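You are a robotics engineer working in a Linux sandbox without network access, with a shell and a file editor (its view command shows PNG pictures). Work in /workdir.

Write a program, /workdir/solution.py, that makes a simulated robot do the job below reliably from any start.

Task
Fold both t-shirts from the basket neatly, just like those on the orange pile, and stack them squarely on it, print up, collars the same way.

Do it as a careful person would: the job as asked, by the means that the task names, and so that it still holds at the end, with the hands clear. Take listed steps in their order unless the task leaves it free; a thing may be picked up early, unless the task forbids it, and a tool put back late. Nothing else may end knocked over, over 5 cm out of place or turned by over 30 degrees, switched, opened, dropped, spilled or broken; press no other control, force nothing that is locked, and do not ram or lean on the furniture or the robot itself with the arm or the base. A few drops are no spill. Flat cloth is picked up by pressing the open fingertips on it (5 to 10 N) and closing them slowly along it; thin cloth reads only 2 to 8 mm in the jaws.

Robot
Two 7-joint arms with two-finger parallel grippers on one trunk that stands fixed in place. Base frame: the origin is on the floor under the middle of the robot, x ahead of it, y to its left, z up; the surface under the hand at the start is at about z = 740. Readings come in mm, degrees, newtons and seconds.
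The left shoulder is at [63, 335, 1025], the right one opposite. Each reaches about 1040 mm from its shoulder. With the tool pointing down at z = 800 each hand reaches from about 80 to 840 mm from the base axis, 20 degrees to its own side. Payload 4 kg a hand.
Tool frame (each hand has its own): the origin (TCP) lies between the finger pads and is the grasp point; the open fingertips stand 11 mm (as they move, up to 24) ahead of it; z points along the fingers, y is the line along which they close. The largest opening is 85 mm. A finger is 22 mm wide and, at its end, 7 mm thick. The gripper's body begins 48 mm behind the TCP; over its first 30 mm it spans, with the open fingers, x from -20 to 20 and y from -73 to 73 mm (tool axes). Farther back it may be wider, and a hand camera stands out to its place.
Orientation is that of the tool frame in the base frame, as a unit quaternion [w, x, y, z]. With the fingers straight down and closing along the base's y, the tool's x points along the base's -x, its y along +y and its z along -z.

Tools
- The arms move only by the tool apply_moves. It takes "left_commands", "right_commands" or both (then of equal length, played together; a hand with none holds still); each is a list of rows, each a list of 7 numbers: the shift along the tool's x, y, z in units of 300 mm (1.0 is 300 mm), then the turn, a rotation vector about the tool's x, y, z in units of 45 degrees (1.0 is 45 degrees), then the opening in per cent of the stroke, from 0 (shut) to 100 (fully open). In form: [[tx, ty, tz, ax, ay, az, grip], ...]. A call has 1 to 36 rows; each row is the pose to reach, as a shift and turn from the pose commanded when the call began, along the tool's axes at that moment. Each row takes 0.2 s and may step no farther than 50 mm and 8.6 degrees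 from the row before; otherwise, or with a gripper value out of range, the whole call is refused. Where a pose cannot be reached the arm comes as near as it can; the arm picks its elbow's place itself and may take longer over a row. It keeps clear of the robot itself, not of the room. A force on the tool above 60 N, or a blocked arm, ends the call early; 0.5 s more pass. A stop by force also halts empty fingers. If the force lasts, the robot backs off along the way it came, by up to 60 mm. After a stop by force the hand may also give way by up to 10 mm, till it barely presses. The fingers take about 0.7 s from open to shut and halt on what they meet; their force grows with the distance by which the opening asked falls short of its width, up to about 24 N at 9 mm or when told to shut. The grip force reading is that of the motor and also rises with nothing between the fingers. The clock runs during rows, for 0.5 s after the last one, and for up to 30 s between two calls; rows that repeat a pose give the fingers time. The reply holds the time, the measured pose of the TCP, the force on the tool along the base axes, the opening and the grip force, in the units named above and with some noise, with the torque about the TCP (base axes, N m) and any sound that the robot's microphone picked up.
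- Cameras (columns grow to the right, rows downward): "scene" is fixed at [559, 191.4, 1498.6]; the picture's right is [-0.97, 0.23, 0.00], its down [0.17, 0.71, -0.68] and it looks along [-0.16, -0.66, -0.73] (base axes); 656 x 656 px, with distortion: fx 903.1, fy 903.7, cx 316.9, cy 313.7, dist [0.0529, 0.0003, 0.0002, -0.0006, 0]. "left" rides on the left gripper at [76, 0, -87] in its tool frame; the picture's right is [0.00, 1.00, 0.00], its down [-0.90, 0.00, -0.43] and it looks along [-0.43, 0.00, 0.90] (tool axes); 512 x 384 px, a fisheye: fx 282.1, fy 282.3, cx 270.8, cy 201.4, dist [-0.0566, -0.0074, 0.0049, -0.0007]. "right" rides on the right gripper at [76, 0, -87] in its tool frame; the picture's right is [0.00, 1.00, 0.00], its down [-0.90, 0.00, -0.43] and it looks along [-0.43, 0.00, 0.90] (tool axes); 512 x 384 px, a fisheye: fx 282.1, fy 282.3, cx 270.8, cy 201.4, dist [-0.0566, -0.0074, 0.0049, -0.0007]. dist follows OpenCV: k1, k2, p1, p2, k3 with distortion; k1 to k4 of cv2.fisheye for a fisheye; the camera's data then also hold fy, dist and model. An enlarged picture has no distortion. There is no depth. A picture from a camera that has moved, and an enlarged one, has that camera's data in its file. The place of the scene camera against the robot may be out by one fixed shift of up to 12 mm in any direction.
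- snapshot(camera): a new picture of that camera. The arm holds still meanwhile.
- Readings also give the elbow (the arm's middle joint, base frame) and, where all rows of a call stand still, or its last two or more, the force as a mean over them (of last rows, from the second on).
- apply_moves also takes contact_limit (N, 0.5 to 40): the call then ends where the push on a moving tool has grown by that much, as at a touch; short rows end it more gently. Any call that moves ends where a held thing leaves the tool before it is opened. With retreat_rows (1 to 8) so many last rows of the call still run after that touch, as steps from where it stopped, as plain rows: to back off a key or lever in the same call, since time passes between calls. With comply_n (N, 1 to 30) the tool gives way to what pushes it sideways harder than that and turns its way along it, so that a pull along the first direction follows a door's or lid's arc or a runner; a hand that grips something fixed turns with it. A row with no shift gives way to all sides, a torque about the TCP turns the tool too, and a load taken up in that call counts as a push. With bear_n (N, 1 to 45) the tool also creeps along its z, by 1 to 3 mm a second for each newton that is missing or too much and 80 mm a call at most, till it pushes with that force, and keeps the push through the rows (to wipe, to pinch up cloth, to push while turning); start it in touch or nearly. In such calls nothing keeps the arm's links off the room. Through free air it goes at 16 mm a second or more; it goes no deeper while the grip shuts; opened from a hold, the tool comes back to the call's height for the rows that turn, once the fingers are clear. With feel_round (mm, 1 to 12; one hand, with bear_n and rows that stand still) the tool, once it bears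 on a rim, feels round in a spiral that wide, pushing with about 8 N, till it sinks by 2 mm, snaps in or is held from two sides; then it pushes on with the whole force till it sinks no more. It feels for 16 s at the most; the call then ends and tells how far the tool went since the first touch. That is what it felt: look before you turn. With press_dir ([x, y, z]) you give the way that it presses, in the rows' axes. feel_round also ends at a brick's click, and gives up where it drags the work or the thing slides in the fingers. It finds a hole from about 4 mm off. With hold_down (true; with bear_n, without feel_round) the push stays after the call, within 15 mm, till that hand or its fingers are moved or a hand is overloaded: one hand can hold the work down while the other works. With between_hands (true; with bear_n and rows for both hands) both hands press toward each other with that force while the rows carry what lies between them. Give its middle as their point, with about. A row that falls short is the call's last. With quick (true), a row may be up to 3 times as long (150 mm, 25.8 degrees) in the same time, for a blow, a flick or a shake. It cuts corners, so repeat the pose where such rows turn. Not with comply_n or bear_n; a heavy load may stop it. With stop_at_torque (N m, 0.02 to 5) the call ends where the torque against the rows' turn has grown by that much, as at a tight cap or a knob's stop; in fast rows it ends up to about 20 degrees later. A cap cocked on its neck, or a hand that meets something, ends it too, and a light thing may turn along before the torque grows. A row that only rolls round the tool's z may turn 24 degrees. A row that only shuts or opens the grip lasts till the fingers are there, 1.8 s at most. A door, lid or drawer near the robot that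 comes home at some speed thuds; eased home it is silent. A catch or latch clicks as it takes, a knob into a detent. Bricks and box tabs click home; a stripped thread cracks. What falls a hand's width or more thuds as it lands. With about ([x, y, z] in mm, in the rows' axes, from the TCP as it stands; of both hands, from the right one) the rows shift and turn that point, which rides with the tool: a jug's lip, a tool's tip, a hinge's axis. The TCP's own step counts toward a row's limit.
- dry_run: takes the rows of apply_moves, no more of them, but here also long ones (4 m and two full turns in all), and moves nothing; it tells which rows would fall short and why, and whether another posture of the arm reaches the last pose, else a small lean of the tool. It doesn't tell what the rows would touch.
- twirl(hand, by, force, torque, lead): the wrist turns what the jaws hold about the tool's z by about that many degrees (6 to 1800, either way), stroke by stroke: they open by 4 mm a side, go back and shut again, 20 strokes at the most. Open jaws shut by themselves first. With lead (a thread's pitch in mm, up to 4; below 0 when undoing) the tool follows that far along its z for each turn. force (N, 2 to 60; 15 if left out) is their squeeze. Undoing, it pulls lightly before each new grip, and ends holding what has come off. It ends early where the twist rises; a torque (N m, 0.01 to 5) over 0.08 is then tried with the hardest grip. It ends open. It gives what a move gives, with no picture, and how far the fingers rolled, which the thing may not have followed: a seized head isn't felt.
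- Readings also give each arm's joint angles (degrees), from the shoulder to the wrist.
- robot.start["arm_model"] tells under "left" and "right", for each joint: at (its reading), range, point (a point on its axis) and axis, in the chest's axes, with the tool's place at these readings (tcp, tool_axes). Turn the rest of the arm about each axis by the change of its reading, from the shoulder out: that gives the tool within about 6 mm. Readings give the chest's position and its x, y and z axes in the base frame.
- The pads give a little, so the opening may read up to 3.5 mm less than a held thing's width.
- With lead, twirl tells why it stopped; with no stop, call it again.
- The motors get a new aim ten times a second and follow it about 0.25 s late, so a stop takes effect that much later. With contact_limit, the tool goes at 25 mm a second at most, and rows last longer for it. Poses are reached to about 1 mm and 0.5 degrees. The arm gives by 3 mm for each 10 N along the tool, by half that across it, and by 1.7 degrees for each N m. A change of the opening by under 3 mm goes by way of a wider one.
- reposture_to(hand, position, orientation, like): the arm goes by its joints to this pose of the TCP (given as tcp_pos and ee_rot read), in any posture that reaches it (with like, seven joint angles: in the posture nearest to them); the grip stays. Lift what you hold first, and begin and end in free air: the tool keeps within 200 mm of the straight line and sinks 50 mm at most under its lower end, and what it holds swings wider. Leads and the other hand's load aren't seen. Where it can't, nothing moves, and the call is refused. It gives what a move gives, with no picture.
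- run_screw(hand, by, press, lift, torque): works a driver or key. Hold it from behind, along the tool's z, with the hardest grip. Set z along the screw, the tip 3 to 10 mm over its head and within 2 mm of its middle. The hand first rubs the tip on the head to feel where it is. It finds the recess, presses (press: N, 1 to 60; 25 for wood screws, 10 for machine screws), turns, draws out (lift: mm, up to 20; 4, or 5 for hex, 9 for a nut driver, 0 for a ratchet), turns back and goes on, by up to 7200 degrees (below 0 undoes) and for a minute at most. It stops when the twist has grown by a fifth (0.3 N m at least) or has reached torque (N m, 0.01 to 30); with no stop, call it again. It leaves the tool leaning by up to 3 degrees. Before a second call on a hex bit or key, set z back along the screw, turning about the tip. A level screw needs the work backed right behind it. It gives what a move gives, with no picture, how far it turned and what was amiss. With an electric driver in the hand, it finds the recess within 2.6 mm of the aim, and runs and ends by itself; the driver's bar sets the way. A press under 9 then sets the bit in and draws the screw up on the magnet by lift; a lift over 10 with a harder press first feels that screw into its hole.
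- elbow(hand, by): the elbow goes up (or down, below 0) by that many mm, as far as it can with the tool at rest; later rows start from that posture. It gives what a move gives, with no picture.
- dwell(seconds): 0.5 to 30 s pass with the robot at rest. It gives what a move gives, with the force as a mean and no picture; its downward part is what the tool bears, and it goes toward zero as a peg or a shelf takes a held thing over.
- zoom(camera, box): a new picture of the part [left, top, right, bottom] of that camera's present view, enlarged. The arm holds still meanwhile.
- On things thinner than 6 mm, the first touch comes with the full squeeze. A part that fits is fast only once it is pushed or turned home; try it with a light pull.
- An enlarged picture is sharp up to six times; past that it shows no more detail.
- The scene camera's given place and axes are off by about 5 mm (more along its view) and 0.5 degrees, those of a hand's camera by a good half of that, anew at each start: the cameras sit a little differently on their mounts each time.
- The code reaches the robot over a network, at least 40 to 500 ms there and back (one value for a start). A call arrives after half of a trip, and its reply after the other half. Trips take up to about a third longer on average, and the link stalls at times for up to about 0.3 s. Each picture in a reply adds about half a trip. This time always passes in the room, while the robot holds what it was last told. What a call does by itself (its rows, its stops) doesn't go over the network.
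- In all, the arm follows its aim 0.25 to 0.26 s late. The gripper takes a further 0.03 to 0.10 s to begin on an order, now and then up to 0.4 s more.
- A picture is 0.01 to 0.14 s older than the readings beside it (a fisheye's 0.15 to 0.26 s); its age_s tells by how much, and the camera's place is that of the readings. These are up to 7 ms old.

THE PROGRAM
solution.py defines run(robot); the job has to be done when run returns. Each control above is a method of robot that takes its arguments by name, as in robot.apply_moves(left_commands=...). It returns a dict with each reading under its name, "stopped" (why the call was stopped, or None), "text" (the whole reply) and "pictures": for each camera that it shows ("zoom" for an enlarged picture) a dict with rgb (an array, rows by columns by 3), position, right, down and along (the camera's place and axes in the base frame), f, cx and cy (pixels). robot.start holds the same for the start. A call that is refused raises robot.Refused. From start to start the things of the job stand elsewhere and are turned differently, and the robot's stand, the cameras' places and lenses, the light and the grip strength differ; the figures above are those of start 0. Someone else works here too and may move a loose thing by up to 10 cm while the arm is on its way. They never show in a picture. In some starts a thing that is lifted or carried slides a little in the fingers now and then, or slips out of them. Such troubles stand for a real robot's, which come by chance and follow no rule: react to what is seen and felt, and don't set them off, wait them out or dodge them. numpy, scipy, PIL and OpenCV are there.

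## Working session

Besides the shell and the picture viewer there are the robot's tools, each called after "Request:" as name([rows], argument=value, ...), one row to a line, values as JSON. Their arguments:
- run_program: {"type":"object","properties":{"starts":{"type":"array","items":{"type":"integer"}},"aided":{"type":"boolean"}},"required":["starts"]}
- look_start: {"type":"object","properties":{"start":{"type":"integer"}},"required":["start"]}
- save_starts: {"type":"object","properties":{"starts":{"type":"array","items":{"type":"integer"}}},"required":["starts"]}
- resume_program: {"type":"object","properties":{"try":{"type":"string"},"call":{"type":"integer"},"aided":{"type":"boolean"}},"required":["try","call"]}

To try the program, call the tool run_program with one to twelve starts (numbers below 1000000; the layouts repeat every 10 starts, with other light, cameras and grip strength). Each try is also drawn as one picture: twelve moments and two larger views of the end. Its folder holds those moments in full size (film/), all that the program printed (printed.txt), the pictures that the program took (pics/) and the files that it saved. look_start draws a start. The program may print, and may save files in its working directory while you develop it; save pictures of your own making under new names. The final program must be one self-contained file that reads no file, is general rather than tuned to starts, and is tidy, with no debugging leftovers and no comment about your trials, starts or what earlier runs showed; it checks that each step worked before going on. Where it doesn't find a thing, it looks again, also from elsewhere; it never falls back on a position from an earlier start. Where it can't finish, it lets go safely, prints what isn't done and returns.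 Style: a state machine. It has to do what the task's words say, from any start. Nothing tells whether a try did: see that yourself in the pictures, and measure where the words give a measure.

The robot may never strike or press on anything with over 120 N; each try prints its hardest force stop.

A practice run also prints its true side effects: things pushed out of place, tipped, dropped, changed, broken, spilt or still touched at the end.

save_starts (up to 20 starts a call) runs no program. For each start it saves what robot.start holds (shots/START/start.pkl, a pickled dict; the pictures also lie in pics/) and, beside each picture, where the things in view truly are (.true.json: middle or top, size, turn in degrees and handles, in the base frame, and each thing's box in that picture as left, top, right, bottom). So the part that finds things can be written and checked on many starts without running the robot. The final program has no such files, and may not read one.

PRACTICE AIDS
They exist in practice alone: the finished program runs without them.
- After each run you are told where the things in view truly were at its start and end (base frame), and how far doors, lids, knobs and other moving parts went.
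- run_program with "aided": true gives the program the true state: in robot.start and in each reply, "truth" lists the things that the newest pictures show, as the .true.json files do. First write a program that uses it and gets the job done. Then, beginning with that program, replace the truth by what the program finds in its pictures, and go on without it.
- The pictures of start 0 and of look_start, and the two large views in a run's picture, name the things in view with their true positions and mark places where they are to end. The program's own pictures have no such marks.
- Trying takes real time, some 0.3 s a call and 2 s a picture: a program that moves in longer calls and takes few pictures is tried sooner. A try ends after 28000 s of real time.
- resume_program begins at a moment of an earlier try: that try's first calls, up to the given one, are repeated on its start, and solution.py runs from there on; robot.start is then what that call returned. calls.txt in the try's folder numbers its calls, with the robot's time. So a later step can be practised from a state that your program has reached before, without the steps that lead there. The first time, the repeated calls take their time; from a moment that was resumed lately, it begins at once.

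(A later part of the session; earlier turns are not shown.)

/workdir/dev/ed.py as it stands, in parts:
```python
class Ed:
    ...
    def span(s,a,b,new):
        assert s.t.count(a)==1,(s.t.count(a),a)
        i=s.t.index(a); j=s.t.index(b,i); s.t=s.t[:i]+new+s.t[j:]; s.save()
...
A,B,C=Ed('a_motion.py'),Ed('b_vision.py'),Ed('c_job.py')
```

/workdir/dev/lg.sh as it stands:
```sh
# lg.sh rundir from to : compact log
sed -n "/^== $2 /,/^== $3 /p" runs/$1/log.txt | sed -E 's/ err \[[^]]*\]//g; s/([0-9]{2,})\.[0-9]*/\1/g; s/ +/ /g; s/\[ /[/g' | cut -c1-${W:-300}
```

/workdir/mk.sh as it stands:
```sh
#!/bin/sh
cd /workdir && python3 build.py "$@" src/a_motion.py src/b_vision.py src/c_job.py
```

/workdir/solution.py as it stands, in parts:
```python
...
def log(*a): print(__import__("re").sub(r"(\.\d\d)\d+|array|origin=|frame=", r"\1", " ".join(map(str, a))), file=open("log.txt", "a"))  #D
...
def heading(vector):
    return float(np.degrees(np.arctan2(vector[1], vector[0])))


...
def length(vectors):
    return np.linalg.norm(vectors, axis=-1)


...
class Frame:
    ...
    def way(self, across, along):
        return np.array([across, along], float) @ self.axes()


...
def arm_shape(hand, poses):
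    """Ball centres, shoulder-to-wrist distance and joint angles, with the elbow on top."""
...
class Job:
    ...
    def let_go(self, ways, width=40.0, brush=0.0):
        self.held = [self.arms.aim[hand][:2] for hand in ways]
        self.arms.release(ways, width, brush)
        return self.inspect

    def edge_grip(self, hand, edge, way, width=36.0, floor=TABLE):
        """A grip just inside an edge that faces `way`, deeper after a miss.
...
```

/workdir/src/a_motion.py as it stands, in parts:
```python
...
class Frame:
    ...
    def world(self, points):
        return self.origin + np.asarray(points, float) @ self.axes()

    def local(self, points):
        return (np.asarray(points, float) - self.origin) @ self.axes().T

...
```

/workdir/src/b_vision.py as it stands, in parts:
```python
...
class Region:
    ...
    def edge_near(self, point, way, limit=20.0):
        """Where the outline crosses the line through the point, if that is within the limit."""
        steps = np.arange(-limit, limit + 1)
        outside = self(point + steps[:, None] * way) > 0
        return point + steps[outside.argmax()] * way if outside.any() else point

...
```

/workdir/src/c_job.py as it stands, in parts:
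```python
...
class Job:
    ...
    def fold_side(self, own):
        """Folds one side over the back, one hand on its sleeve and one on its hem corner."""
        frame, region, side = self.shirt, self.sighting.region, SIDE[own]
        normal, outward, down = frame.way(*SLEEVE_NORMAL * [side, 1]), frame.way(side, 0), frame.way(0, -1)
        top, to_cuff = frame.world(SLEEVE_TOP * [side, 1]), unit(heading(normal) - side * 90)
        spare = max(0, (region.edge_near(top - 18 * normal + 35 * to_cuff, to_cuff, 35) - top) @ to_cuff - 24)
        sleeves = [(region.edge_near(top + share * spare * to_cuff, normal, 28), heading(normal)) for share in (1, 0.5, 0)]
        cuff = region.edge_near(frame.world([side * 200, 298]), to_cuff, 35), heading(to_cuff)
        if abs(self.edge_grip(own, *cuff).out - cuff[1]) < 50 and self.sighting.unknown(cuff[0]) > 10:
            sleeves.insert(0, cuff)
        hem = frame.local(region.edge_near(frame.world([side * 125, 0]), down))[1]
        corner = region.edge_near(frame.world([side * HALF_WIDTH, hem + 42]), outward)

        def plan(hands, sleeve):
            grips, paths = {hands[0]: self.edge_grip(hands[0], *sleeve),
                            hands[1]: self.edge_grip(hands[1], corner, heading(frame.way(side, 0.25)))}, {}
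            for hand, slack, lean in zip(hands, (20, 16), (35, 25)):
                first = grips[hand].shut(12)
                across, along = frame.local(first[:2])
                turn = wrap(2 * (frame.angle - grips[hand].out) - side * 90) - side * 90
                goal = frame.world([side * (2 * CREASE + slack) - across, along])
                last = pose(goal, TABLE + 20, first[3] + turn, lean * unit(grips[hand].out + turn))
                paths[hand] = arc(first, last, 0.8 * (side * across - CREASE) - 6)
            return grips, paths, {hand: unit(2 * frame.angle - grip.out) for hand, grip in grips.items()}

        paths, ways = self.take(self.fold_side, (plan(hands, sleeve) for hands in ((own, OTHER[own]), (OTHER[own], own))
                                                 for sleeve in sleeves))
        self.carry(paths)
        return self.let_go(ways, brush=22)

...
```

```bash
cd /workdir; cat src/b_vision.py
```

```text
# ---------------------------------------------------------------- seeing

CELL = 2.0                      # side of a cell of the maps of the table
MAP_CORNER = np.array([100.0, -700.0])
MAP = MAP_CORNER + CELL * np.indices((560, 700)).transpose(1, 2, 0)


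def disc(radius):
    size = 2 * round(radius / CELL) + 1
    return cv2.getStructuringElement(cv2.MORPH_ELLIPSE, (size, size))


def box_distance(points, size):
    """Signed distance from a rectangle about the origin."""
    over = np.abs(points) - np.asarray(size) / 2
    return length(np.maximum(over, 0)) + np.minimum(over.max(-1), 0)


def project(picture, points):
    """Pixels of points in a hand camera's picture, and which of them it shows past the fingers."""
    rays = np.asarray(points, float) - picture["position"]
    depth = np.maximum(rays @ picture["along"], 1e-3)
    x, y = rays @ picture["right"] / depth, rays @ picture["down"] / depth
    radius = np.hypot(x, y) + 1e-9
    scale = 1.0
    if picture.get("model") == "fisheye":
        angle = np.arctan(radius)
        scale = angle * np.polyval([*picture["dist"][::-1], 1], angle**2) / radius
    pixels = np.stack([picture["cx"] + picture["f"] * x * scale,
                       picture["cy"] + picture.get("fy", picture["f"]) * y * scale], -1)
    fingers = (y > 0.58) | (y > 0.11) & (np.abs(x) > 0.25) & (np.abs(x) < 0.25 + 2.2 * y)
    inside = ((pixels > 1) & (pixels < np.array(picture["rgb"].shape[1::-1]) - 2)).all(-1)
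    return pixels, inside & ~fingers & (radius < 1.7)


class Region:
    """A patch of a map. Calling it gives the signed distance of points from its outline."""

    def __init__(self, mask):
        self.mask = mask.astype(bool)
        inside = cv2.distanceTransform(self.mask.astype(np.uint8), cv2.DIST_L2, cv2.DIST_MASK_PRECISE)
        outside = cv2.distanceTransform((~self.mask).astype(np.uint8), cv2.DIST_L2, cv2.DIST_MASK_PRECISE)
        self.field = CELL * np.where(self.mask, 0.5 - inside, outside - 0.5)
        self.points = MAP_CORNER + CELL * np.argwhere(self.mask)
        self.area, self.centre = len(self.points) * CELL**2, self.points.mean(0)
        contours = cv2.findContours(self.mask.astype(np.uint8), cv2.RETR_EXTERNAL, cv2.CHAIN_APPROX_NONE)[0]
        self.outline = MAP_CORNER + CELL * max(contours, key=len)[:, 0, ::-1]

    def __call__(self, points):
        cells = (np.asarray(points, float) - MAP_CORNER) / CELL
        return ndimage.map_coordinates(self.field, cells.reshape(-1, 2).T, order=1, mode="nearest").reshape(cells.shape[:-1])

    def edge_near(self, point, way, limit=20.0):
        """Where the outline crosses the line through the point, if that is within the limit."""
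        steps = np.arange(-limit, limit + 1)
        outside = self(point + steps[:, None] * way) > 0
        return point + steps[outside.argmax()] * way if outside.any() else point

    def pointing(self, tip):
        """The heading in which the patch sticks out at a point of its outline."""
        return heading(tip - self.points[length(self.points - tip) < 55].mean(0))

    def tips(self, extra_cost):
        """Points of the outline, well apart from each other, the most pointed first."""
        points, found = self.outline[::2], []
        cover = np.array([np.sum(length(self.points[::3] - point) < 50) for point in points]) * 3 * CELL**2 / (np.pi * 50**2)
        for point in points[np.argsort(cover + extra_cost(points))]:
            if all(length(point - other) > 50 for other in found):
                found.append(point)
        return found


class View:
    """Pictures as one map of the level z, with their cloth told from the rest by colour."""

    def __init__(self, pictures, z):
        points = np.dstack([MAP, np.full(MAP.shape[:2], z)])
        colour, self.camera = np.ones(points.shape), np.full(points.shape, 1e5)
        for picture in pictures:
            pixels, seen = project(picture, points)
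            smooth = cv2.GaussianBlur(np.asarray(picture["rgb"], np.float32), (0, 0), 0.6) + 1
            rgb = cv2.remap(smooth, pixels.astype(np.float32), None, cv2.INTER_LINEAR, borderMode=cv2.BORDER_REPLICATE)
            plain = seen & (rgb[..., 0] < 1.2 * rgb[..., 1]) & (rgb.min(-1) > 40)
            nearer = seen & (length(points - picture["position"]) < length(points - self.camera))
            if plain.any():
                colour[nearer], self.camera[nearer] = rgb[nearer] / np.median(rgb[plain], axis=0), picture["position"]
        self.rgb = colour * 140  #D
        self.seen = self.camera[..., 2] < 1e5
        red, green, blue = np.moveaxis(colour, -1, 0)
        self.light = (red + green + blue) / 3
        self.warmth = (red - blue) / (red + blue)
        reddish = self.seen & ((red - green) / (red + green) > 0.15) & (self.light > 0.12)
        self.cloth = cv2.morphologyEx(reddish.astype(np.uint8), cv2.MORPH_OPEN, disc(4))
        self.filled = ndimage.binary_fill_holes(cv2.morphologyEx(self.cloth, cv2.MORPH_CLOSE, disc(6)))
        self.logo = cv2.morphologyEx((self.filled & (self.cloth == 0)).astype(np.uint8), cv2.MORPH_OPEN, disc(8))

    def cloths(self, allowed=True):
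        """The patches of orange cloth, largest first."""
        return [region for region in patches(self.filled & allowed, 6000) if np.median(self.warmth[region.mask]) > 0.3]

    def logos(self):
        """The middles of the whole logos in view."""
        return [region.centre for region in patches(self.logo, 3500) if region.area < 11000]


def patches(mask, least_area):
    _, labels, stats, _ = cv2.connectedComponentsWithStats(mask.astype(np.uint8))
    areas = stats[:, cv2.CC_STAT_AREA] * CELL**2
    return [Region(labels == label) for label in np.argsort(-areas) if label and areas[label] > least_area]


def fit_box(outline, near_angle):
    """The frame and size of the rectangle that fits an outline, headed nearest to near_angle."""
    centre, _, angle = cv2.minAreaRect(outline.astype(np.float32))
    first = Frame(np.array(centre), near_angle + wrap(angle - near_angle, 90))
    found = least_squares(lambda v: box_distance(Frame(v[:2], v[2]).local(outline), v[3:]),
                          [*first.origin, first.angle, *np.ptp(first.local(outline), axis=0) - 6], loss="cauchy", f_scale=4).x
    return Frame(found[:2], found[2]), found[3:]


def find_folded(view, region):
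    """Frame, size and logo of a folded shirt that lies print up: the logo is nearer to the fold."""
    for logo in view.logos():
        if region(logo) < 0 and 26000 < region.area < 64000 and length(region.centre - logo) > 12:
            return (*fit_box(region.outline, heading(region.centre - logo)), logo)
    return None


# ---------------------------------------------------------------- the shirt

def edge_of(corners):
    """Points round an anticlockwise polygon, as rows of their place and their outward normal."""
    rows = []
    for first, last in zip(corners, np.roll(corners, -1, axis=0)):
        count = max(1, round(length(last - first) / 8))
        rows += [[*first + (last - first) * (k + 0.5) / count, *unit(heading(last - first) - 90)] for k in range(count)]
    return np.array(rows)


# The flat shirt, across and along from the middle of its hem.
SHIRT_LENGTH, HALF_WIDTH = 430.0, 160.0
CREASE = 84.0                   # from the shirt's middle to each long fold
RIGHT_HALF = np.array([(HALF_WIDTH, 0), (HALF_WIDTH, 254), (197, 244), (240, 324), (140, 384), (55, SHIRT_LENGTH), (25, 420)])
LEFT_HALF = RIGHT_HALF[::-1] * [-1, 1]
SLEEVE_TOP, SLEEVE_NORMAL = np.array([187.0, 357.0]), np.array([0.51, 0.86])
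FLAT = edge_of(np.vstack([RIGHT_HALF, LEFT_HALF]))
ONE_SIDE_FOLDED = edge_of(np.vstack([(CREASE, 0), (CREASE, 414), RIGHT_HALF[-2:], LEFT_HALF]))
HEM, SHOULDERS = FLAT[FLAT[:, 1] < 1], FLAT[FLAT[:, 1] > 345]
BODY = FLAT[np.abs(FLAT[:, 0]) <= HALF_WIDTH]
SLEEVES = [FLAT[side * FLAT[:, 0] > HALF_WIDTH + 12] for side in (1, -1)]
BOTH_SIDES_FOLDED = edge_of(np.vstack([(CREASE, 0), (CREASE, 414), RIGHT_HALF[-2:], LEFT_HALF[:2], (-CREASE, 414), (-CREASE, 0)]))
HEM_END, COLLAR_END = BOTH_SIDES_FOLDED[BOTH_SIDES_FOLDED[:, 1] < 80], BOTH_SIDES_FOLDED[BOTH_SIDES_FOLDED[:, 1] > 370]


@dataclass
class Hold:
    """An edge of the shirt that lies in the open: its two places to pinch, each a point and the way it faces."""
    places: list
    along: float                # from the hem to the pinches
    tail: float                 # from the hem to the edge that then hangs lowest
    print_up: bool


class Sighting:
    """The shirt on the table as one look shows it; `unknown` maps where it cannot be made out."""

    def __init__(self, view, region, unknown):
        self.view, self.region = view, region
        self.unknown = Region(unknown)
        self.outline = region.outline[self.unknown(region.outline) > 5]

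    def share(self, frame, edge, tolerance=8):
        """How much of an edge, laid out in the frame, runs along the outline. What is hidden counts in part."""
        points, within = frame.world(edge[:, :2]), frame.world(edge[:, :2] - 15 * edge[:, 2:])
        found = (np.abs(self.region(points)) < tolerance) & (self.region(within) < 0)
        return np.where(self.unknown(points) < 4, 0.5, found).mean(-1)

    def refine(self, frame, edge):
        def misfit(values):
            points = Frame(values[:2], values[2]).world(edge[:, :2])
            return np.where(self.unknown(frame.world(edge[:, :2])) < 4, 0, self.region(points))

        for scale in (10, 3):
            found = least_squares(misfit, [*frame.origin, frame.angle], loss="cauchy", f_scale=scale, max_nfev=30).x
            frame = Frame(found[:2], found[2])
        return frame

    def match(self, edge):
        """The frame in which an edge runs best along the outline."""
        anchor, spots, rough = edge[np.abs(edge[:, 0]).argmin(), :2], self.outline[::3, None], []
        for angle in range(0, 360, 4):
            origins = spots - Frame(0, angle).way(*anchor)
            shares = self.share(Frame(origins, angle), edge[::2], 11)
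            rough.append((shares.max(), Frame(origins[shares.argmax(), 0], angle)))
        frames = [self.refine(frame, edge) for _, frame in sorted(rough, key=lambda entry: -entry[0])[:8]]
        return max(frames, key=lambda frame: self.share(frame, edge, 6))

    def shows_print(self, point, radius):
        """Whether ink shows near a point: pale within the outline, or blue or white at its rim."""
        view, region = self.view, self.region
        pale = (region.field < -8) & (view.warmth < 0.7 * np.median(view.warmth[region.mask]))
        blue = (region.field < 45) & (view.warmth < -0.2)
        white = (region.field < 25) & (view.light > 1.5 * np.median(view.light[region.mask]))
        return ((pale | blue | white) & ~self.unknown.mask & (length(MAP - point) < radius)).sum() * CELL**2 > 200

    def hem(self):
        """The frame of a straight edge as long as the hem, with no cloth beyond its ends, if there is one."""
        frames = []
        for angle in range(0, 360, 2):
            across, along = Frame(0, angle).local(self.region.outline).T
            rim, deeper = along < along.min() + 25, along < along.min() + 70
            if abs(np.ptp(across[rim]) - 315) < 22 and np.ptp(across[deeper]) < np.ptp(across[rim]) + 19:
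                frames.append(Frame(Frame(0, angle).way(across[rim].min() + np.ptp(across[rim]) / 2, np.median(along[rim])), angle))
        return max((frame for frame in frames if self.share(frame, HEM) > 0.88), key=lambda frame: self.share(frame, HEM, 4), default=None)

    def hold_by_hem(self, frame):
        outline = self.region.outline
        corners = [outline[length(frame.local(outline) - [side * (HALF_WIDTH + 40), -40]).argmin()] for side in (1, -1)]
        return Hold([(corner, self.region.pointing(corner)) for corner in corners], 20, SHIRT_LENGTH,
                    self.shows_print(frame.world([0, 190]), 65))

    def hold_by_shoulders(self, frame):
        ways = {side: frame.way(*SLEEVE_NORMAL * [side, 1]) for side in (1, -1)}
        return Hold([(self.region.edge_near(frame.world([side * 172, 365]), way, 30), heading(way)) for side, way in ways.items()],
                    346, 0, self.shows_print(frame.world([0, 320]), 55))

    def ends(self):
        """The two points of the outline that are farthest apart, rather on the far left and near right."""
        hull = cv2.convexHull(self.outline.astype(np.float32))[:, 0].astype(float)
        gaps = length(hull[:, None] - hull) + 0.08 * (hull[:, None] - hull) @ unit(45)
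        return hull[list(np.unravel_index(gaps.argmax(), gaps.shape))]


# ---------------------------------------------------------------- the room

BASKET_SIZE, RIM = np.array([280.0, 500.0]), TABLE + 50
FOLDED_SIZE, FOLDED_HEIGHT = np.array([180.0, 212.0]), 21.0
LOGO_PLACE = np.array([0.0, -33.0])     # from the middle of a folded shirt


class Room:
    """Where the table's near edge, the basket and the pile were last seen."""

    def __init__(self):
        self.edge = self.basket = self.pile = self.logo = None
        self.pile_top = TABLE + 2 * FOLDED_HEIGHT

    def see_basket(self, pictures):
        """Finds the rim as a rectangle of thin bright lines: round the cloth, or near its last place."""
        view = View(pictures, RIM)
        bare = cv2.erode((view.seen & ~view.filled).astype(np.uint8), disc(8))
        width, long = np.round((BASKET_SIZE - 6) / CELL / 2).astype(int)
        if self.basket is None:
            cover = ndimage.uniform_filter(view.filled.astype(float), (2 * long, 2 * width))
            likely = cover > 0.7 * cover.max()
        else:
            likely = length(MAP - self.basket.origin) < 130
        layers, found = np.dstack([np.log(view.light), bare, likely]).astype(np.float32), []
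        for angle in range(-16, 17, 2):
            turn = cv2.getRotationMatrix2D((150, 220), -angle, 1)
            light, usable, allowed = cv2.split(cv2.warpAffine(layers, turn, bare.shape[::-1]))
            score = 0
            for axis, half, run in ((1, width, long), (0, long, width)):
                ridge = -ndimage.gaussian_filter(light, 1.6, order=(2 - 2 * axis, 2 * axis), truncate=6)
                lines = ndimage.uniform_filter1d(usable * np.clip(ridge / 0.012, 0, 1), 2 * run - 16, 1 - axis)
                lines = ndimage.gaussian_filter1d(lines, 1.2, axis)
                score = score + allowed * (np.roll(lines, half, axis) + np.roll(lines, -half, axis))
            row, column = np.unravel_index(score.argmax(), score.shape)
            cell = cv2.invertAffineTransform(turn) @ [column, row, 1]
            found.append((score.max(), Frame(MAP_CORNER + CELL * cell[::-1], angle)))
        score, frame = max(found, key=itemgetter(0))
        log("  basket", round(score, 2), frame)  #D
        if score > 1.1:
            self.basket = frame

    def see_edge(self, pictures):
        """Finds the wooden border before the mat, beside the basket."""
        view = View(pictures, TABLE)
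        strip = np.abs(MAP[0, :, 1] - self.lane()) < 70
        warmth = np.median(np.where(view.seen & ~view.filled, view.warmth, 0)[:, strip], axis=1)
        x = MAP[:, 0, 0]
        nearest = min(self.basket.origin[0] - BASKET_SIZE[1] / 2, self.pile.origin[0] - FOLDED_SIZE[1] / 2)
        border = x[(warmth - np.roll(warmth, -8) > 0.04) & (x < nearest + 60) & (x > nearest - 130)]
        self.edge = border.max() if len(border) else nearest

    def see_pile(self, pictures):
        """Tells whether the pile is in view: where it was, by its logo, or elsewhere, by its outline."""
        view = View(pictures, self.pile_top)
        if self.pile is not None and any(length(logo - self.logo) < 8 for logo in view.logos()):
            return True
        found = [find_folded(view, region) for region in view.cloths(self.from_basket(MAP) > 0)]
        found = [entry for entry in found if entry and np.all(np.abs(entry[1] - FOLDED_SIZE - 10) < 30)]
        if self.pile is not None:
            found = sorted((entry for entry in found if length(entry[0].origin - self.pile.origin) < 160),
                           key=lambda entry: length(entry[0].origin - self.pile.origin))
        log("  pile", found)  #D
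        if found:
            self.pile, _, self.logo = found[0]
        return bool(found)

    def see_pile_grown(self, pictures):
        """Tells whether the shirt last laid on the pile lies square on it, print over print."""
        view = View(pictures, self.pile_top + FOLDED_HEIGHT)
        for region, logo in itertools.product(view.cloths(), view.logos()):
            overhang = box_distance(self.pile.local(region.outline), FOLDED_SIZE).max()
            if region(logo) < 0: log("  top", self.pile.local(logo) - LOGO_PLACE, overhang, self.pile.local(region.outline).min(0), self.pile.local(region.outline).max(0))  #D
            if region(logo) < 0 and length(self.pile.local(logo) - LOGO_PLACE) < 30 and overhang < 32:
                self.logo = logo
                return True
        return False

    def from_basket(self, points):
        return box_distance(self.basket.local(points), BASKET_SIZE)

    def from_pile(self, points):
        return box_distance(self.pile.local(points), FOLDED_SIZE + 12)

    def clearance(self, points):
        """How far points are from the basket, the pile and the ends of the free table."""
        x, y = points[..., 0], points[..., 1]
        return np.minimum.reduce([self.from_basket(points), self.from_pile(points), x - self.edge,
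                                  self.edge + 720 - x, 560 - y, y - self.wall() - 120])

    def gap(self, points):
        """How far points in space are from the basket's sides, the pile and a margin before the wall."""
        xy, z = points[..., :2], points[..., 2]
        gaps = [xy[..., 1] - self.wall() - 20]
        for beside, above in ((np.abs(self.from_basket(xy) + 4) - 4, z - RIM), (self.from_pile(xy), z - self.pile_top)):
            gaps.append(box_distance(np.maximum(np.stack([beside, above], -1) + 500, 0), (1000, 1000)))
        return np.minimum.reduce(gaps)

    def wall(self):
        return self.basket.origin[1] - BASKET_SIZE[0] / 2 - 20

    def lane(self):
        """The y of the middle of the free lane between the basket and the pile."""
        return (self.basket.origin[1] + BASKET_SIZE[0] / 2 + self.pile.origin[1] - FOLDED_SIZE[0] / 2) / 2

    def hidden(self, view):
        """Maps where the shirt on the table cannot be told from the pile or what is in the basket."""
        foot, height = view.camera[..., :2], view.camera[..., 2:]
        result = ~view.seen
        for level, distance, margin in ((TABLE, self.from_pile, 6), (self.pile_top, self.from_pile, 10),
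                                        (TABLE, self.from_basket, -8), (RIM + 30, self.from_basket, -8)):
            result |= distance(foot + (MAP - foot) * (height - level) / (height - TABLE)) < margin
        return result

    def places(self, needs, handles, angles):
        """For each heading the best frame on the free table, with its cost; best first.

        needs: rows of across, along, wanted clearance and the shortfall that is just tolerable.
        handles: the hand and the point for each pinch that is to follow.
        """
        origins = MAP[::5, ::5].reshape(-1, 2)
        origins = origins[self.clearance(origins) > 0]
        needs, found = np.array(needs, float), []
        middle = [*needs[:, :2].mean(0), 0, 10]
        needs = np.vstack([middle + share * (needs - middle) for share in (0.3, 0.65, 1)])
        for angle in angles:
            axes = Frame(0, angle).axes()
            shortfall = np.maximum(needs[:, 2] - self.clearance(origins[:, None] + needs[:, :2] @ axes), 0)
            cost = ((shortfall / needs[:, 3])**2).sum(1)
            for hand, point in handles:
                reach = length(origins + np.array(point) @ axes - SHOULDER[hand][:2])
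                cost += (np.maximum(reach - 700, 0) / 145)**6 + (np.maximum(340 - reach, 0) / 25)**2 + reach / 2000
            found.append((cost.min(), Frame(origins[cost.argmin()], angle)))
        return sorted(found, key=itemgetter(0))

def sketch(name, si, lie=None, marks=(), text=""):  #D
    im = (si.view.rgb * np.where(si.unknown.mask, .5, 1)[..., None])[..., ::-1].clip(0, 255).astype("u1").copy()  #D
    px = lambda p: tuple(int(round(v)) for v in ((np.asarray(p) - MAP_CORNER) / CELL)[::-1])  #D
    for p in ([] if lie is None else lie.world(FLAT[:, :2])): cv2.circle(im, px(p), 0, (0, 255, 0), -1)  #D
    for p in marks: cv2.circle(im, px(p), 3, (0, 0, 255), 1)  #D
    im = im[30:460, 70:640].copy(); cv2.putText(im, text, (4, 424), 0, .5, (0, 255, 255))  #D
    if name: cv2.imwrite(name, im)  #D
    return im  #D
```

```bash
cd /workdir; diff src_ctx4/c_job.py src/c_job.py | head -90; cat dev/fake.py | head -120; ls; ls runs | tail -20
```

```text
77c77
<     def glance(self, frame, edge, z):
---
>     def glance(self, frame, edge, z, limit):
84c84
<             if sighting.share(found, edge, 11) > 0.6 and length((found.world(edge[:, :2]) - frame.world(edge[:, :2])).mean(0)) < 35:
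---
>             if sighting.share(found, edge, 11) > 0.6 and length((found.world(edge[:, :2]) - frame.world(edge[:, :2])).mean(0)) < limit:
108c108
<         _, grips, paths, note = min(tried, key=lambda plan: plan[0])
---
>         _, grips, paths, note = min(tried, key=itemgetter(0))
120c120
<     def let_go(self, ways, width=40.0):
---
>     def let_go(self, ways, width=40.0, brush=0.0):
122c122
<         self.arms.release(ways, width)
---
>         self.arms.release(ways, width, brush)
236,237c236,237
<         leeway = 0.04 * min(len(self.tails), 5)
<         if body > 0.92 - leeway and sleeves > 0.7 - 2 * leeway and abs(wrap(self.shirt.angle - 180)) < 45:
---
>         leeway = 0.02 * min(len(self.tails), 8)
>         if body > 0.91 - leeway and sleeves > 0.55 - 5 * leeway and abs(wrap(self.shirt.angle - 180)) < 45:
374c374,378
<         spare = (region.edge_near(top - 18 * normal + 35 * to_cuff, to_cuff, 35) - top) @ to_cuff - 24
---
>         spare = max(0, (region.edge_near(top - 18 * normal + 35 * to_cuff, to_cuff, 35) - top) @ to_cuff - 24)
>         sleeves = [(region.edge_near(top + share * spare * to_cuff, normal, 28), heading(normal)) for share in (1, 0.5, 0)]
>         cuff = region.edge_near(frame.world([side * 200, 298]), to_cuff, 35), heading(to_cuff)
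>         if abs(self.edge_grip(own, *cuff).out - cuff[1]) < 50 and self.sighting.unknown(cuff[0]) > 10:
>             sleeves.insert(0, cuff)
378,381c382,384
<         def plan(hands, farther):
<             sleeve = region.edge_near(top + farther * to_cuff, normal, 14)
<             grips, paths = {hands[0]: self.edge_grip(hands[0], sleeve, heading(normal)),
<                             hands[1]: self.edge_grip(hands[1], corner, heading(frame.way(side, 0.25)), 38)}, {}
---
>         def plan(hands, sleeve):
>             grips, paths = {hands[0]: self.edge_grip(hands[0], *sleeve),
>                             hands[1]: self.edge_grip(hands[1], corner, heading(frame.way(side, 0.25)))}, {}
391,392c394,395
<         paths, ways = self.take(self.fold_side, (plan(hands, share * max(spare, 0))
<                                                  for hands in ((own, OTHER[own]), (OTHER[own], own)) for share in (1, 0.5, 0)))
---
>         paths, ways = self.take(self.fold_side, (plan(hands, sleeve) for hands in ((own, OTHER[own]), (OTHER[own], own))
>                                                  for sleeve in sleeves))
394c397
<         return self.let_go(ways)
---
>         return self.let_go(ways, brush=22)
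398c401,417
<         strip = self.shirt
---
>         strip, region, room, grips = self.shirt, self.sighting.region, self.room, {}
>         tips = strip.local(region.outline)[:, 1].max()
>         for hand, side in SIDE.items():
>             flank = region.edge_near(strip.world([side * CREASE, tips - 45]), strip.way(side, 0))
>             end = region.edge_near(flank + strip.way(-side * 17, 30), strip.way(0, 1))
>             bite = 30 + 8 * self.misses
>             grips[hand] = Grip(end - strip.way(0, bite), strip.angle, bite + 8, lean=strip.way(-side * 15, 0))
>         middle = strip.local((grips["left"].spot + grips["right"].spot) / 2) * [0, 1]
> 
>         def towed(drag, veer):
>             """The cost of a drag and the frame that it ends in: the strip swings into line like a trailer."""
>             angle = strip.angle + veer * (1 - np.exp(-drag / 265))
>             frame = Frame(strip.world(middle) + drag * unit(strip.angle + veer) - middle[1] * unit(angle), angle)
>             far = [length(frame.world([side * 165, 20]) - SHOULDER[hand][:2]) - 680 for hand, side in SIDE.items()]
>             flanks = frame.world(list(itertools.product((125, -125), (20, 210, 330, 430))))
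>             tight = -np.minimum(room.from_basket(flanks), room.from_pile(flanks))
>             return np.maximum([*far, *tight, *tight], 0).sum() / 10 + drag / 100 + abs(veer) / 15, frame
400,407c419,428
<         def plan(drag):
<             frame, grips, paths = Frame(strip.world([0, drag]), strip.angle), {}, {}
<             for hand, side in SIDE.items():
<                 inward, yaw = strip.way(-side * 15, 0), strip.angle + 90
<                 grips[hand] = Grip(strip.world([side * 62, 390]), strip.angle, 44, lean=inward)
<                 drawn = pose(frame.world([side * 63, 388]), TABLE + 30, yaw, inward)
<                 last = pose(frame.world([side * 63, 36]), TABLE + 24, yaw, inward + strip.way(0, 30))
<                 paths[hand] = [pose(strip.world([side * 63, 396]), TABLE + 25, yaw, inward), drawn, *arc(drawn, last, 110, 8)]
---
>         def landing(drawn, frame):
>             return frame.world(frame.local(drawn[:2]) * [1, -1] + [0, tips - 3])
> 
>         def plan(frame):
>             paths = {}
>             for hand, grip in grips.items():
>                 inward = frame.way(-SIDE[hand] * 15, 0)
import sys,os,json,glob,time; sys.path[:0]=['/workdir','/workdir/dev']
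import solution as S; from solution import *
LAY=[(460,-475,386,256,24),(605,-424,521,285,22),(618,-322,520,342,21),(519,-426,423,188,-3),(561,-373,490,315,2),(456,-479,407,216,20),(517,-425,457,284,15),(462,-368,354,250,6),(612,-424,517,270,11),(614,-323,555,379,16)]
import pickle; MODEL=pickle.load(open('/workdir/shots/5/start.pkl','rb'))['arm_model']
class Fake:
    class Refused(Exception): pass
    def __init__(s,n,flip):
        bx,by,px,py,ph=LAY[n]; s.B=Frame(np.array([bx,by],float),0); s.P=Frame(np.array([px,py],float),ph); s.edge=bx-274
        s.p={'left':np.array([376.,-11,1031]),'right':np.array([402.,-400,1047])}; s.R={h:np.diag([-1.,1,-1]) for h in HANDS}; s.o={h:85 for h in HANDS}
        s.t=0; s.inb=[120,-120]; s.shape=None; s.logo=None; s.top=782; s.flip=flip; s.start=s.rep(arm_model=MODEL); s.start['chest position']=[0,0,1025]
    def rep(s,**k):
        r=dict(time_s=s.t,stopped=None,text='',**k)
        for h in HANDS:
            x,y,z,w=Rotation.from_matrix(s.R[h]).as_quat()
            r.update({h+'_tcp_pos':s.p[h].tolist(),h+'_ee_rot':[w,x,y,z],h+'_opening':max(s.o[h],3),h+'_ft_force':[0,0,0]})
            a=Arms.__new__(Arms); a.reply=r; b,_,q=arm_shape(h,a.measured(h,0,0)); r[h+'_joint angles']=q[0]; r[h+'_elbow']=b[0,16]
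        return r
    def apply_moves(s,**k):
        for h in HANDS:
            c=k.get(h+'_commands')
            if c is None: continue
            c=np.array(c); assert len(c)<=36
            d=length(np.diff(np.vstack([np.zeros(3),c[:,:3]*300]),axis=0)).max(); r=Rotation.from_rotvec(np.vstack([np.zeros(3),c[:,3:6]*45]),degrees=True)
            a=np.degrees((r[:-1].inv()*r[1:]).magnitude().max()); q=3 if k.get('quick') else 1; assert d<=50*q and a<=8.6*q,(d,a)
            s.p[h]=s.p[h]+s.R[h]@c[-1,:3]*300; s.R[h]=s.R[h]@r[-1].as_matrix(); s.o[h]=c[-1,6]*.85; n=len(c)
        s.t+=.2*n+.8; return s.rep()
    def reposture_to(s,hand,position,orientation,like):
        w,x,y,z=orientation; s.p[hand]=np.array(position); s.R[hand]=Rotation.from_quat([x,y,z,w]).as_matrix(); s.t+=3; return s.rep()
    def zoom(s,camera,box): return s.rep(pictures={'zoom':s.snapshot(camera)['pictures'][camera]})
    def elbow(s,hand,by): return s.rep()
    def dwell(s,seconds): return s.rep()
    def snapshot(s,camera):
        if camera=='scene': return s.rep(pictures={camera:None})
        R=s.R[camera]; pic=dict(position=s.p[camera]+R@[76,0,-87],right=R[:,1],down=R@[-.903,0,-.43],along=R@[-.43,0,.903],f=282,fy=282,cx=270,cy=201,dist=[0,0,0,0],model='fisheye')
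        v,u=np.indices((384,512)); x,y=(u-270)/282,(v-201)/282; th=np.hypot(x,y)+1e-9
        ray=(np.sin(th)/th*x)[...,None]*pic['right']+(np.sin(th)/th*y)[...,None]*pic['down']+np.cos(th)[...,None]*pic['along']
        at=lambda z:(pic['position']+ray*((z-pic['position'][2])/np.minimum(ray[...,2],-1e-3))[...,None])[...,:2]
        im=np.zeros((384,512,3),'u1')+np.array([130,140,145],'u1'); T=at(740); O=(190,100,40)
        im[(T[...,0]<s.edge+14)&(T[...,0]>s.edge)]=(170,150,110)
        for a in s.inb:
            q=s.B.local(at(750)); im[(length(q-[0,a])<85)|(box_distance(q-[-np.sign(a)*55,a*.55],(45,60))<0)]=O
        if s.shape: im[s.shape(at(746))<0]=O
        if s.logo is not None: im[length(at(746)-s.logo)<45]=(220,220,230)
        im[np.abs(box_distance(s.B.local(at(790)),(274,494)))<3]=230
        im[box_distance(s.P.local(at(s.top)),(180,212))<0]=O; im[length(s.P.local(at(s.top))-[0,-33])<45]=(220,220,230)
        pic['rgb']=im; return s.rep(pictures={camera:pic})
import types
OLD=types.ModuleType('old'); sys.modules['old']=OLD; exec(open('/workdir/src_ctx2/a_motion.py').read()+open('/workdir/src_ctx2/b_vision.py').read(),OLD.__dict__); Lie=OLD.Lie
orig=S.Job.let_go
def let_go(job,ways,*a,**k):
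    f=job.robot; A={h:job.arms.aim[h][:2].copy() for h in ways}; n=job.last.__name__; f.logo=None
    if n in('fetch','draw_out'):
        if n=='fetch': f.inb.remove(min(f.inb,key=lambda a:length(f.B.world([0,a])-job.held[0])))
        (h,p),=A.items(); F=Frame(p,heading(-ways[h])); Rg=OLD.Region.mirrored([(10,-20),(60,100),(90,330),(8,490)]); f.shape=lambda q:Rg(F.local(q))
        if n=='fetch' and len(f.inb)==1 and not os.environ.get('T'):
            F=Frame(F.origin,F.angle+90); F=Frame(F.world([205,-320]),F.angle); f.shape=Lie(F,-90,-240).distance; f.logo=F.world([0,288]) if f.flip<2 else None
    elif n=='stretch':
        d=heading(A['right']-A['left']); F=Frame(0,d+51); F.origin=A['left']-20*unit(d)-F.way(-160,0); L=Lie(F,-51,-100.7); f.shape=L.distance
        if os.environ.get('T'): F=Frame((A['left']+A['right'])/2,d-90); F=Frame(F.world([0,-310]),F.angle); f.shape=Lie(F,90,330).distance
        if f.flip: f.logo=F.world([0,288])
    elif n=='turn_aside':
        F=Frame((A['left']+A['right'])/2,heading(A['left']-A['right'])+(90 if job.hold.tail==0 else -90)); F=Frame(F.world([0,-job.hold.along]),F.angle)
        f.shape=(Lie(F,-90,-100) if job.hold.tail==0 else Lie(F,90,270)).distance; f.logo=F.world([0,288 if job.hold.tail==0 else 215]) if job.hold.print_up else None
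    elif n.startswith('spread'):
        F=Frame((A['left']+A['right'])/2,heading(A['left']-A['right'])+90); f.F=Frame(F.world([0,-job.hold.along]),F.angle); f.shape=Lie(f.F).distance; f.k=0
        if f.flip==2: f.logo=f.F.world([0,288]); f.flip=0
    elif n=='fold_side':
        f.k+=1; f.shape=Lie(f.F,0,84).distance if f.k==1 else lambda q:box_distance(f.F.local(q)-[0,215],(170,430))
    elif n=='fold_in_half':
        F=Frame((A["left"]+A["right"])/2,heading(-ways["left"])); f.shape=lambda q:box_distance(F.local(q)-[0,70],(178,215)); f.logo=F.world([0,103])
    else: f.shape=None; f.top+=21
    return orig(job,ways,*a,**k)
S.Job.let_go=let_go
if __name__=='__main__':
  for a in sys.argv[1:]:
    n,flip=int(a[0]),int(a[1]); d=f'/tmp/fake{a}'; os.system(f'rm -rf {d}; mkdir {d}'); os.chdir(d); S.TRACE.clear(); S.LIMIT=1e9; S.T0=time.time(); S.SHIRTS=int(a[2]) if len(a)>2 else 1; S.MOST_STEPS=24*S.SHIRTS
    print(a,end=' '); S.run(Fake(n,flip))
build.py
dev
mk.sh
pics
runs
shots
solution.py
src
src_ctx2
src_ctx3
src_ctx4
start0
view
017_start6
018_start0
018_start1
018_start2
018_start3
018_start7
018_start9
019_start5
020_start20
020_start21
020_start22
020_start23
020_start27
020_start29
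021_start32
021_start33
021_start34
021_start35
021_start36
021_start38
```

```bash
cd /workdir; cp -r src src_ctx5; PYTHONPATH=dev python3 - <<'EOF'
from ed import *
C.span("        sleeves = [(region.edge_near(top + share * spare * to_cuff, normal, 28)", "        hem = frame.local(region.edge_near(frame.world([side * 125, 0]), down))[1]",
"""        sleeves = [region.edge_near(top + share * spare * to_cuff, normal, 28) for share in (1, 0.5, 0)]
""")
EOF
sed -n 366,396p src/c_job.py; cat dev/ed.py; W=330 sh dev/lg.sh 021_start32 10 11 | cut -c1-330 | head -40
```

```text
        self.stage = STRIP
        return self.fold_side("right")

    def fold_side(self, own):
        """Folds one side over the back, one hand on its sleeve and one on its hem corner."""
        frame, region, side = self.shirt, self.sighting.region, SIDE[own]
        normal, outward, down = frame.way(*SLEEVE_NORMAL * [side, 1]), frame.way(side, 0), frame.way(0, -1)
        top, to_cuff = frame.world(SLEEVE_TOP * [side, 1]), unit(heading(normal) - side * 90)
        spare = max(0, (region.edge_near(top - 18 * normal + 35 * to_cuff, to_cuff, 35) - top) @ to_cuff - 24)
        sleeves = [region.edge_near(top + share * spare * to_cuff, normal, 28) for share in (1, 0.5, 0)]
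        hem = frame.local(region.edge_near(frame.world([side * 125, 0]), down))[1]
        corner = region.edge_near(frame.world([side * HALF_WIDTH, hem + 42]), outward)

        def plan(hands, sleeve):
            grips, paths = {hands[0]: self.edge_grip(hands[0], *sleeve),
                            hands[1]: self.edge_grip(hands[1], corner, heading(frame.way(side, 0.25)))}, {}
            for hand, slack, lean in zip(hands, (20, 16), (35, 25)):
                first = grips[hand].shut(12)
                across, along = frame.local(first[:2])
                turn = wrap(2 * (frame.angle - grips[hand].out) - side * 90) - side * 90
                goal = frame.world([side * (2 * CREASE + slack) - across, along])
                last = pose(goal, TABLE + 20, first[3] + turn, lean * unit(grips[hand].out + turn))
                paths[hand] = arc(first, last, 0.8 * (side * across - CREASE) - 6)
            return grips, paths, {hand: unit(2 * frame.angle - grip.out) for hand, grip in grips.items()}

        paths, ways = self.take(self.fold_side, (plan(hands, sleeve) for hands in ((own, OTHER[own]), (OTHER[own], own))
                                                 for sleeve in sleeves))
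        self.carry(paths)
        return self.let_go(ways, brush=22)

    def fold_in_half(self):
class Ed:
    def __init__(s,p): s.p='/workdir/src/'+p; s.t=open(s.p).read()
    def __call__(s,a,b):
        assert s.t.count(a)==1,(s.t.count(a),a)
        s.t=s.t.replace(a,b); s.save()
    def span(s,a,b,new):
        assert s.t.count(a)==1,(s.t.count(a),a)
        i=s.t.index(a); j=s.t.index(b,i); s.t=s.t[:i]+new+s.t[j:]; s.save()
    def save(s): open(s.p,'w').write(s.t)
A,B,C=Ed('a_motion.py'),Ed('b_vision.py'),Ed('c_job.py')
== 10 draw_out t=196 real=1023
 plan 0.2 0.2 Frame(([450, -120]), angle=30) {'right': (([588, -103]), -173, ([-83, 0., 3.]))}
 203: travel 6.9s/6 left [430 430 1050 0. 10 0. 85] [-18 3. 0. 100 -3. 68 19] [-16, 2.5, 1.8, 99, -3.6, 68, 19] 
 207: travel 4.5s/5 right [563 -105 872 -82 0.1 3.3 48 ] [22 39 0. 79 -3. 61 -103] [23, 38, 1.8, 78, -4.9, 60, -102] 
 209: 3 rows 1.4s/2 | r [565 -105 804 -82 0.2 3.5] o 48 F [0. 0.2 -0.7] E [333 -223 1328] d-2
 212: 2 rows 3.2s/9 | r [564 -105 746 -82 0.2 3.5] o 48 F [0.2 0.1 1. ] E [359 -214 1298] d-4
 213: 3 rows 1.4s/14 | r [564 -105 739 -82 0.3 3.4] o 48 F [0.2 0. 1.7] E [358 -215 1295] d-3
 215: 2 rows 1.2s/17 | r [564 -105 739 -82 0.3 3.3] o 48 F [-0.1 -0.8 4.9] E [359 -211 1295] d1
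 217: 9 rows 2.6s/38 | r [588 -103 746 -82 -0.1 3.2] o 3.7 F [0.6 0.3 0. ] E [370 -210 1286] d3
 225: 32 rows 7.5s/93 | r [603 -33 877 -60 26 32] o 3.1 F [0.2 -0.2 -0.9] E [322 -372 1351] d-2
 elbow up right [322, -371, 1351] 0 5
 230: 2 rows 1.6s/24 stopped in row 2 (right hand): the arm was blocked (upper arm on something outside); the commanded pose is now the measured one | r [562 -33 853 -56 23 31] o 3.1 F [4.5 12 1.3] E [334 -392 1337] d85 the right upper arm leant on something, up to 133 N hardest press of base, trunk or arm so far: 118 N stops so
SETBACK a move fell short
== 11 recover t=230 real=1267
```

```bash
cd /workdir; PYTHONPATH=dev python3 - <<'EOF'
from ed import *
C("""            grips, paths = {hands[0]: self.edge_grip(hands[0], *sleeve),
                            hands[1]: self.edge_grip(hands[1], corner, heading(frame.way(side, 0.25)))}, {}""",
"""            grips, paths = {hands[0]: self.edge_grip(hands[0], sleeve, heading(normal)),
                            hands[1]: self.edge_grip(hands[1], corner, heading(frame.way(side, 0.25)), 38)}, {}""")
C("        return self.let_go(ways, brush=22)\n","        return self.let_go(ways)\n")
EOF
./mk.sh; cat > dev/drift.py <<'EOF'
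import sys,re,glob; sys.path[:0]=['/workdir']
from solution import *
from collections import defaultdict
D=defaultdict(list); Q=defaultdict(list)
for d in sys.argv[1:]:
    st=''
    for l in open(d+'/log.txt'):
        if l.startswith('=='): st=l.split()[2]; k=l.split()[1]
        for m in re.finditer(r'\| ([lr]) \[([^\]]*)\] err .*? E \[([^\]]*)\]',l):
            h={'l':'left','r':'right'}[m[1]]; p=np.r_[np.array(m[2].split(),float),0]; e=np.array(m[3].split(),float)
            b,_,q=arm_shape(h,p); D[st].append((length(b[0,16]-e),d[-2:],k,h[0])); Q[st].append((abs(q[0,5]),d[-2:],k,h[0]))
for s in D: print(s,len(D[s]),'drift',np.percentile([x[0] for x in D[s]],[50,90]),[(round(x[0]),*x[1:]) for x in sorted(D[s])[-3:]],'q6',[(round(x[0]),*x[1:]) for x in sorted(Q[s])[:3]], np.percentile([x[0] for x in Q[s]],[5,20]))
EOF
python3 dev/drift.py runs/020_*; grep -h "elbow up" runs/02*/log.txt | wc -l; grep -h -A1 "elbow up" runs/020*/log.txt | cut -c1-260 | head -12
```

```text
survey 12 drift [ 28.6 197.1] [(48, '27', '0', 'r'), (214, '22', '0', 'r'), (253, '29', '0', 'r')] q6 [(84, '29', '0', 'r'), (84, '22', '0', 'r'), (84, '23', '0', 'r')] [84.1 84.3]
fetch 77 drift [12.9 98.6] [(155, '22', '2', 'r'), (160, '22', '19', 'r'), (162, '29', '19', 'r')] q6 [(20, '29', '19', 'r'), (21, '29', '2', 'r'), (23, '22', '2', 'r')] [24.3 31.5]
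spread 576 drift [ 8.8 67.3] [(148, '27', '21', 'l'), (157, '21', '4', 'r'), (163, '21', '23', 'r')] q6 [(4, '20', '8', 'r'), (5, '20', '23', 'r'), (5, '20', '4', 'r')] [20.2 31.5]
fold_first_side 175 drift [ 7.5 40.3] [(138, '22', '33', 'r'), (141, '22', '10', 'r'), (149, '29', '27', 'r')] q6 [(6, '22', '33', 'r'), (11, '23', '10', 'r'), (11, '23', '10', 'r')] [12.9 30.3]
fold_second_side 174 drift [ 5.3 22.3] [(87, '23', '12', 'l'), (94, '23', '39', 'l'), (163, '23', '12', 'l')] q6 [(10, '22', '35', 'r'), (11, '22', '12', 'r'), (12, '23', '12', 'l')] [23.1 35.7]
fold_in_half 170 drift [14.4 55.4] [(137, '22', '14', 'l'), (161, '22', '14', 'l'), (167, '22', '14', 'l')] q6 [(14, '21', '14', 'l'), (15, '21', '33', 'l'), (15, '21', '14', 'l')] [16.5 21.9]
stack 192 drift [ 8.8 27.9] [(62, '20', '16', 'l'), (65, '20', '31', 'l'), (69, '20', '16', 'l')] q6 [(41, '29', '16', 'r'), (42, '23', '16', 'l'), (43, '22', '39', 'l')] [45.3 52.7]
stretch 104 drift [10.7 68. ] [(114, '23', '23', 'l'), (115, '22', '21', 'l'), (123, '21', '21', 'l')] q6 [(13, '20', '21', 'r'), (18, '20', '21', 'r'), (18, '23', '23', 'r')] [19.  26.2]
finish 8 drift [6.5 8. ] [(7, '21', '37', 'r'), (8, '29', '35', 'l'), (8, '27', '39', 'r')] q6 [(68, '27', '39', 'r'), (68, '20', '33', 'r'), (68, '21', '37', 'r')] [67.6 67.6]
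take_off 14 drift [ 13.3 115.6] [(72, '22', '41', 'l'), (134, '22', '41', 'l'), (138, '22', '41', 'l')] q6 [(20, '23', '18', 'l'), (28, '22', '41', 'l'), (33, '23', '18', 'l')] [24.7 33.2]
draw_out 8 drift [ 8.9 49.5] [(10, '23', '21', 'l'), (49, '23', '21', 'l'), (50, '23', '21', 'l')] q6 [(19, '23', '21', 'l'), (37, '23', '21', 'l'), (44, '23', '21', 'l')] [25.3 39.6]
turn_aside 36 drift [ 9.1 57. ] [(63, '23', '26', 'l'), (97, '23', '31', 'l'), (102, '23', '31', 'l')] q6 [(28, '23', '31', 'r'), (28, '23', '26', 'r'), (34, '23', '26', 'l')] [32.6 45.8]
7
  elbow up right [342.6, -461.0, 1308.3] 0 1
  122.5: 1 rows 1.0s/7   | l [424.1 114.5 755.1 260.   30.6   0.9] err [-0.3 -0.5 -1.9] o 3.4 F [ 0.8 -0.4  0.5] E [ 131.   38. 1324.] d-5 | r [ 507.2 -193.9  755.6  310.1   28.2   24.3] err [-0.   0.2 -1.4] o 3.7 F [0.  0.3 0.3] E [ 345. -362. 1332.] d5
--
  elbow up right [329.0, -461.6, 1317.0] 0 2
  582.9: 2 rows 1.3s/13   | l [ 426.1  114.6  758.4 -100.    32.     2.5] err [ 1.7 -0.4  1.4] o 2.3 F [-0.4  0.7  0.2] E [ 126.   37. 1323.] d3 | r [ 507.7 -195.4  756.4  -50.2   28.4   23.4] err [ 0.5 -1.3 -0.6] o 1.8 F [ 0.8 -0.6 -0.8] E [ 342. -370. 1334.]
--
  elbow up right [343.9, -274.1, 1334.1] 10 15
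  820.3: 6 rows 2.7s/36   | l [322.3 133.4 790.  441.5  -5.7  -8.5] err [-1.5  1.9 -0.7] o 6.8 F [-0.1 -1.4 -0.5] E [ 243.  273. 1397.] d6 | r [305.4   7.2 789.8 261.5   2.2  23.4] err [ 0.2  0.3 -0.9] o 4.2 F [ 1.2  1.  -0.1] E [ 223. -204. 1395.] d46
```

```bash
cd /workdir; grep -n "SETBACK" runs/021_start38/log.txt | head -3; n=$(grep -n "SETBACK" runs/021_start38/log.txt | head -1 | cut -d: -f1); sed -n "$((n-12)),$((n+8))p" runs/021_start38/log.txt | sed 's/  */ /g' | cut -c1-520
```

```text
313:SETBACK a move fell short
316:SETBACK a move fell short
319:SETBACK a move fell short
 734.5: 2 rows 2.9s/25 | r [ 571. -223.7 747.7 243. 0.3 0.6] err [0.1 0.4 0.9] o 36.1 F [ 0. 0. -1.3] E [ 361. -277. 1313.] d0 | l [ 814.8 -109.8 749.2 -21.7 29.1 -12.3] err [-1.2 -2.2 -2.7] o 35.9 F [-0.5 -0.1 -0.4] E [ 404. 118. 1140.] d-3
 735.9: 3 rows 1.4s/24 | r [ 571.9 -223.9 742.8 242.9 0.4 0.8] err [1. 0.2 4. ] o 36.1 F [-0.6 0.2 5.1] E [ 366. -274. 1312.] d1 | l [ 816.3 -109.9 746.2 -21.7 29.3 -12.5] err [ 0.3 -2.3 2.4] o 35.9 F [-0.6 -0.2 3.3] E [ 407. 119. 1137.] d-1
 736.9: 2 rows 1.0s/24 | r [ 572. -223.8 742.6 242.9 0.3 0.8] err [1.1 0.2 4.6] o 36.3 F [-2. 0.9 6.7] E [ 364. -278. 1309.] d-4 | l [ 816.3 -109.9 746.1 -21.7 29.4 -12.4] err [ 0.4 -2.4 3.7] o 36.0 F [-0.5 0.5 4. ] E [ 407. 119. 1137.] d-1
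 738.0: 2 rows 1.1s/25 | r [ 571.8 -223.7 742.5 242.9 0.3 0.8] err [0.9 0.3 4.9] o 36.3 F [-1. 0.1 7.5] E [ 364. -276. 1308.] d-2 | l [ 816.3 -109.8 746.1 -21.7 29.4 -12.4] err [ 0.4 -2.3 4.9] o 36.0 F [-1.1 -0.5 4.8] E [ 406. 118. 1139.] d-2
 740.5: 9 rows 2.5s/59 | r [ 555.8 -216. 749.4 242.8 0.3 0.7] err [ 1. -0.2 0.7] o 5.5 F [2.4 0.7 0.2] E [ 354. -271. 1321.] d-1 | l [820.9 -90.9 749.1 -21.9 29. -12.4] err [-1.2 -0.3 -2.1] o 2.4 F [-1.8 -0.6 0. ] E [ 410. 132. 1145.] d0
 748.7: 36 rows 8.2s/210 | r [515.4 -66.3 789.4 472.6 9.6 -27. ] err [ 6.9 -0.2 1.2] o 3.7 F [14.4 1.1 -0.6] E [ 386. -175. 1242.] d0 | l [786.7 -15.3 771.2 44.4 13.7 -30.8] err [-10.6 -4.6 -3. ] o 2.4 F [-14.5 -0.5 0.1] E [ 446. 261. 1178.] d-1
 750.5: 6 rows 1.8s/61 | r [515.2 -58.1 763.8 510.5 12.5 -42.7] err [ 9.5 -1.1 3.8] o 3.7 F [18.7 2.6 1.6] E [ 384. -94. 1161.] d3 | l [782.6 -12.2 754.9 55.1 15.1 -29.9] err [-13.2 -6.4 -5.1] o 3.0 F [-19.6 -1. 0.3] E [ 441. 257. 1181.] d-1
 753.7: 8 rows 3.2s/71 | r [523. -10.6 860.9 511.4 15.7 -48.8] err [-0.3 0. -2.3] o 85.1 F [-0.9 0.2 -0.4] E [ 329. -42. 1170.] d7 | l [759. 24.1 866.3 56.2 16.4 -28.1] err [ 2.2 -0.6 0.8] o 85.2 F [-0.7 0. -0.2] E [ 399. 274. 1272.] d-2
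== 30 inspect t=754 real=4414
 refused left [ 488.6 273.8 1090. 0. 15. 0. 85. ] it found no way there; nothing moved
 refused left [ 488.6 273.8 1090. 0. 15. 0. 85. ] it found no way there; nothing moved
 757.1: 11 rows 3.4s/4 | l [ 503.7 262.7 1079.8 3. 15.1 -1.8] err [ 15. -11.1 -10.2] o 85.2 F [ 0.6 0.5 -0.8] E [ 110. 335. 1439.] d0 left hand out of reach, approached as far as the arm can: row 11 (row 11: the arm would meet the other arm; short by 23.0 mm and 4.0 degrees)
SETBACK a move fell short
== 31 recover t=757 real=4418
 758.0: 2 rows 0.9s/1 | r [523. -10.5 860.8 511.4 15.7 -48.8] err [ -0.3 0.1 -14.2] o 85.1 F [-0.4 -0.3 0.3] E [ 327. -42. 1168.] d1 right hand out of reach, approached as far as the arm can: row 1 (row 1: the arm would meet the other arm; short by 13.0 mm and 0.0 degrees)
SETBACK a move fell short
== 32 recover t=758 real=4419
 758.9: 2 rows 0.9s/1 | r [522.8 -10.3 861.9 511.4 15.7 -48.8] err [ -0.2 0.2 -13.1] o 85.1 F [ 0.6 -0.3 -0.7] E [ 330. -40. 1166.] d0 right hand out of reach, approached as far as the arm can: row 1 (row 1: the arm would meet the other arm; short by 14.0 mm and 0.0 degrees)
SETBACK a move fell short
== 33 recover t=759 real=4420
 759.8: 2 rows 0.9s/1 | r [522.8 -10.3 861.9 511.4 15.7 -48.8] err [ 0. 0. -13.1] o 85.1 F [0.4 0.4 0.2] E [ 330. -40. 1166.] d0 right hand out of reach, approached as far as the arm can: row 1 (row 1: the arm would meet the other arm; short by 12.0 mm and 0.0 degrees)
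```

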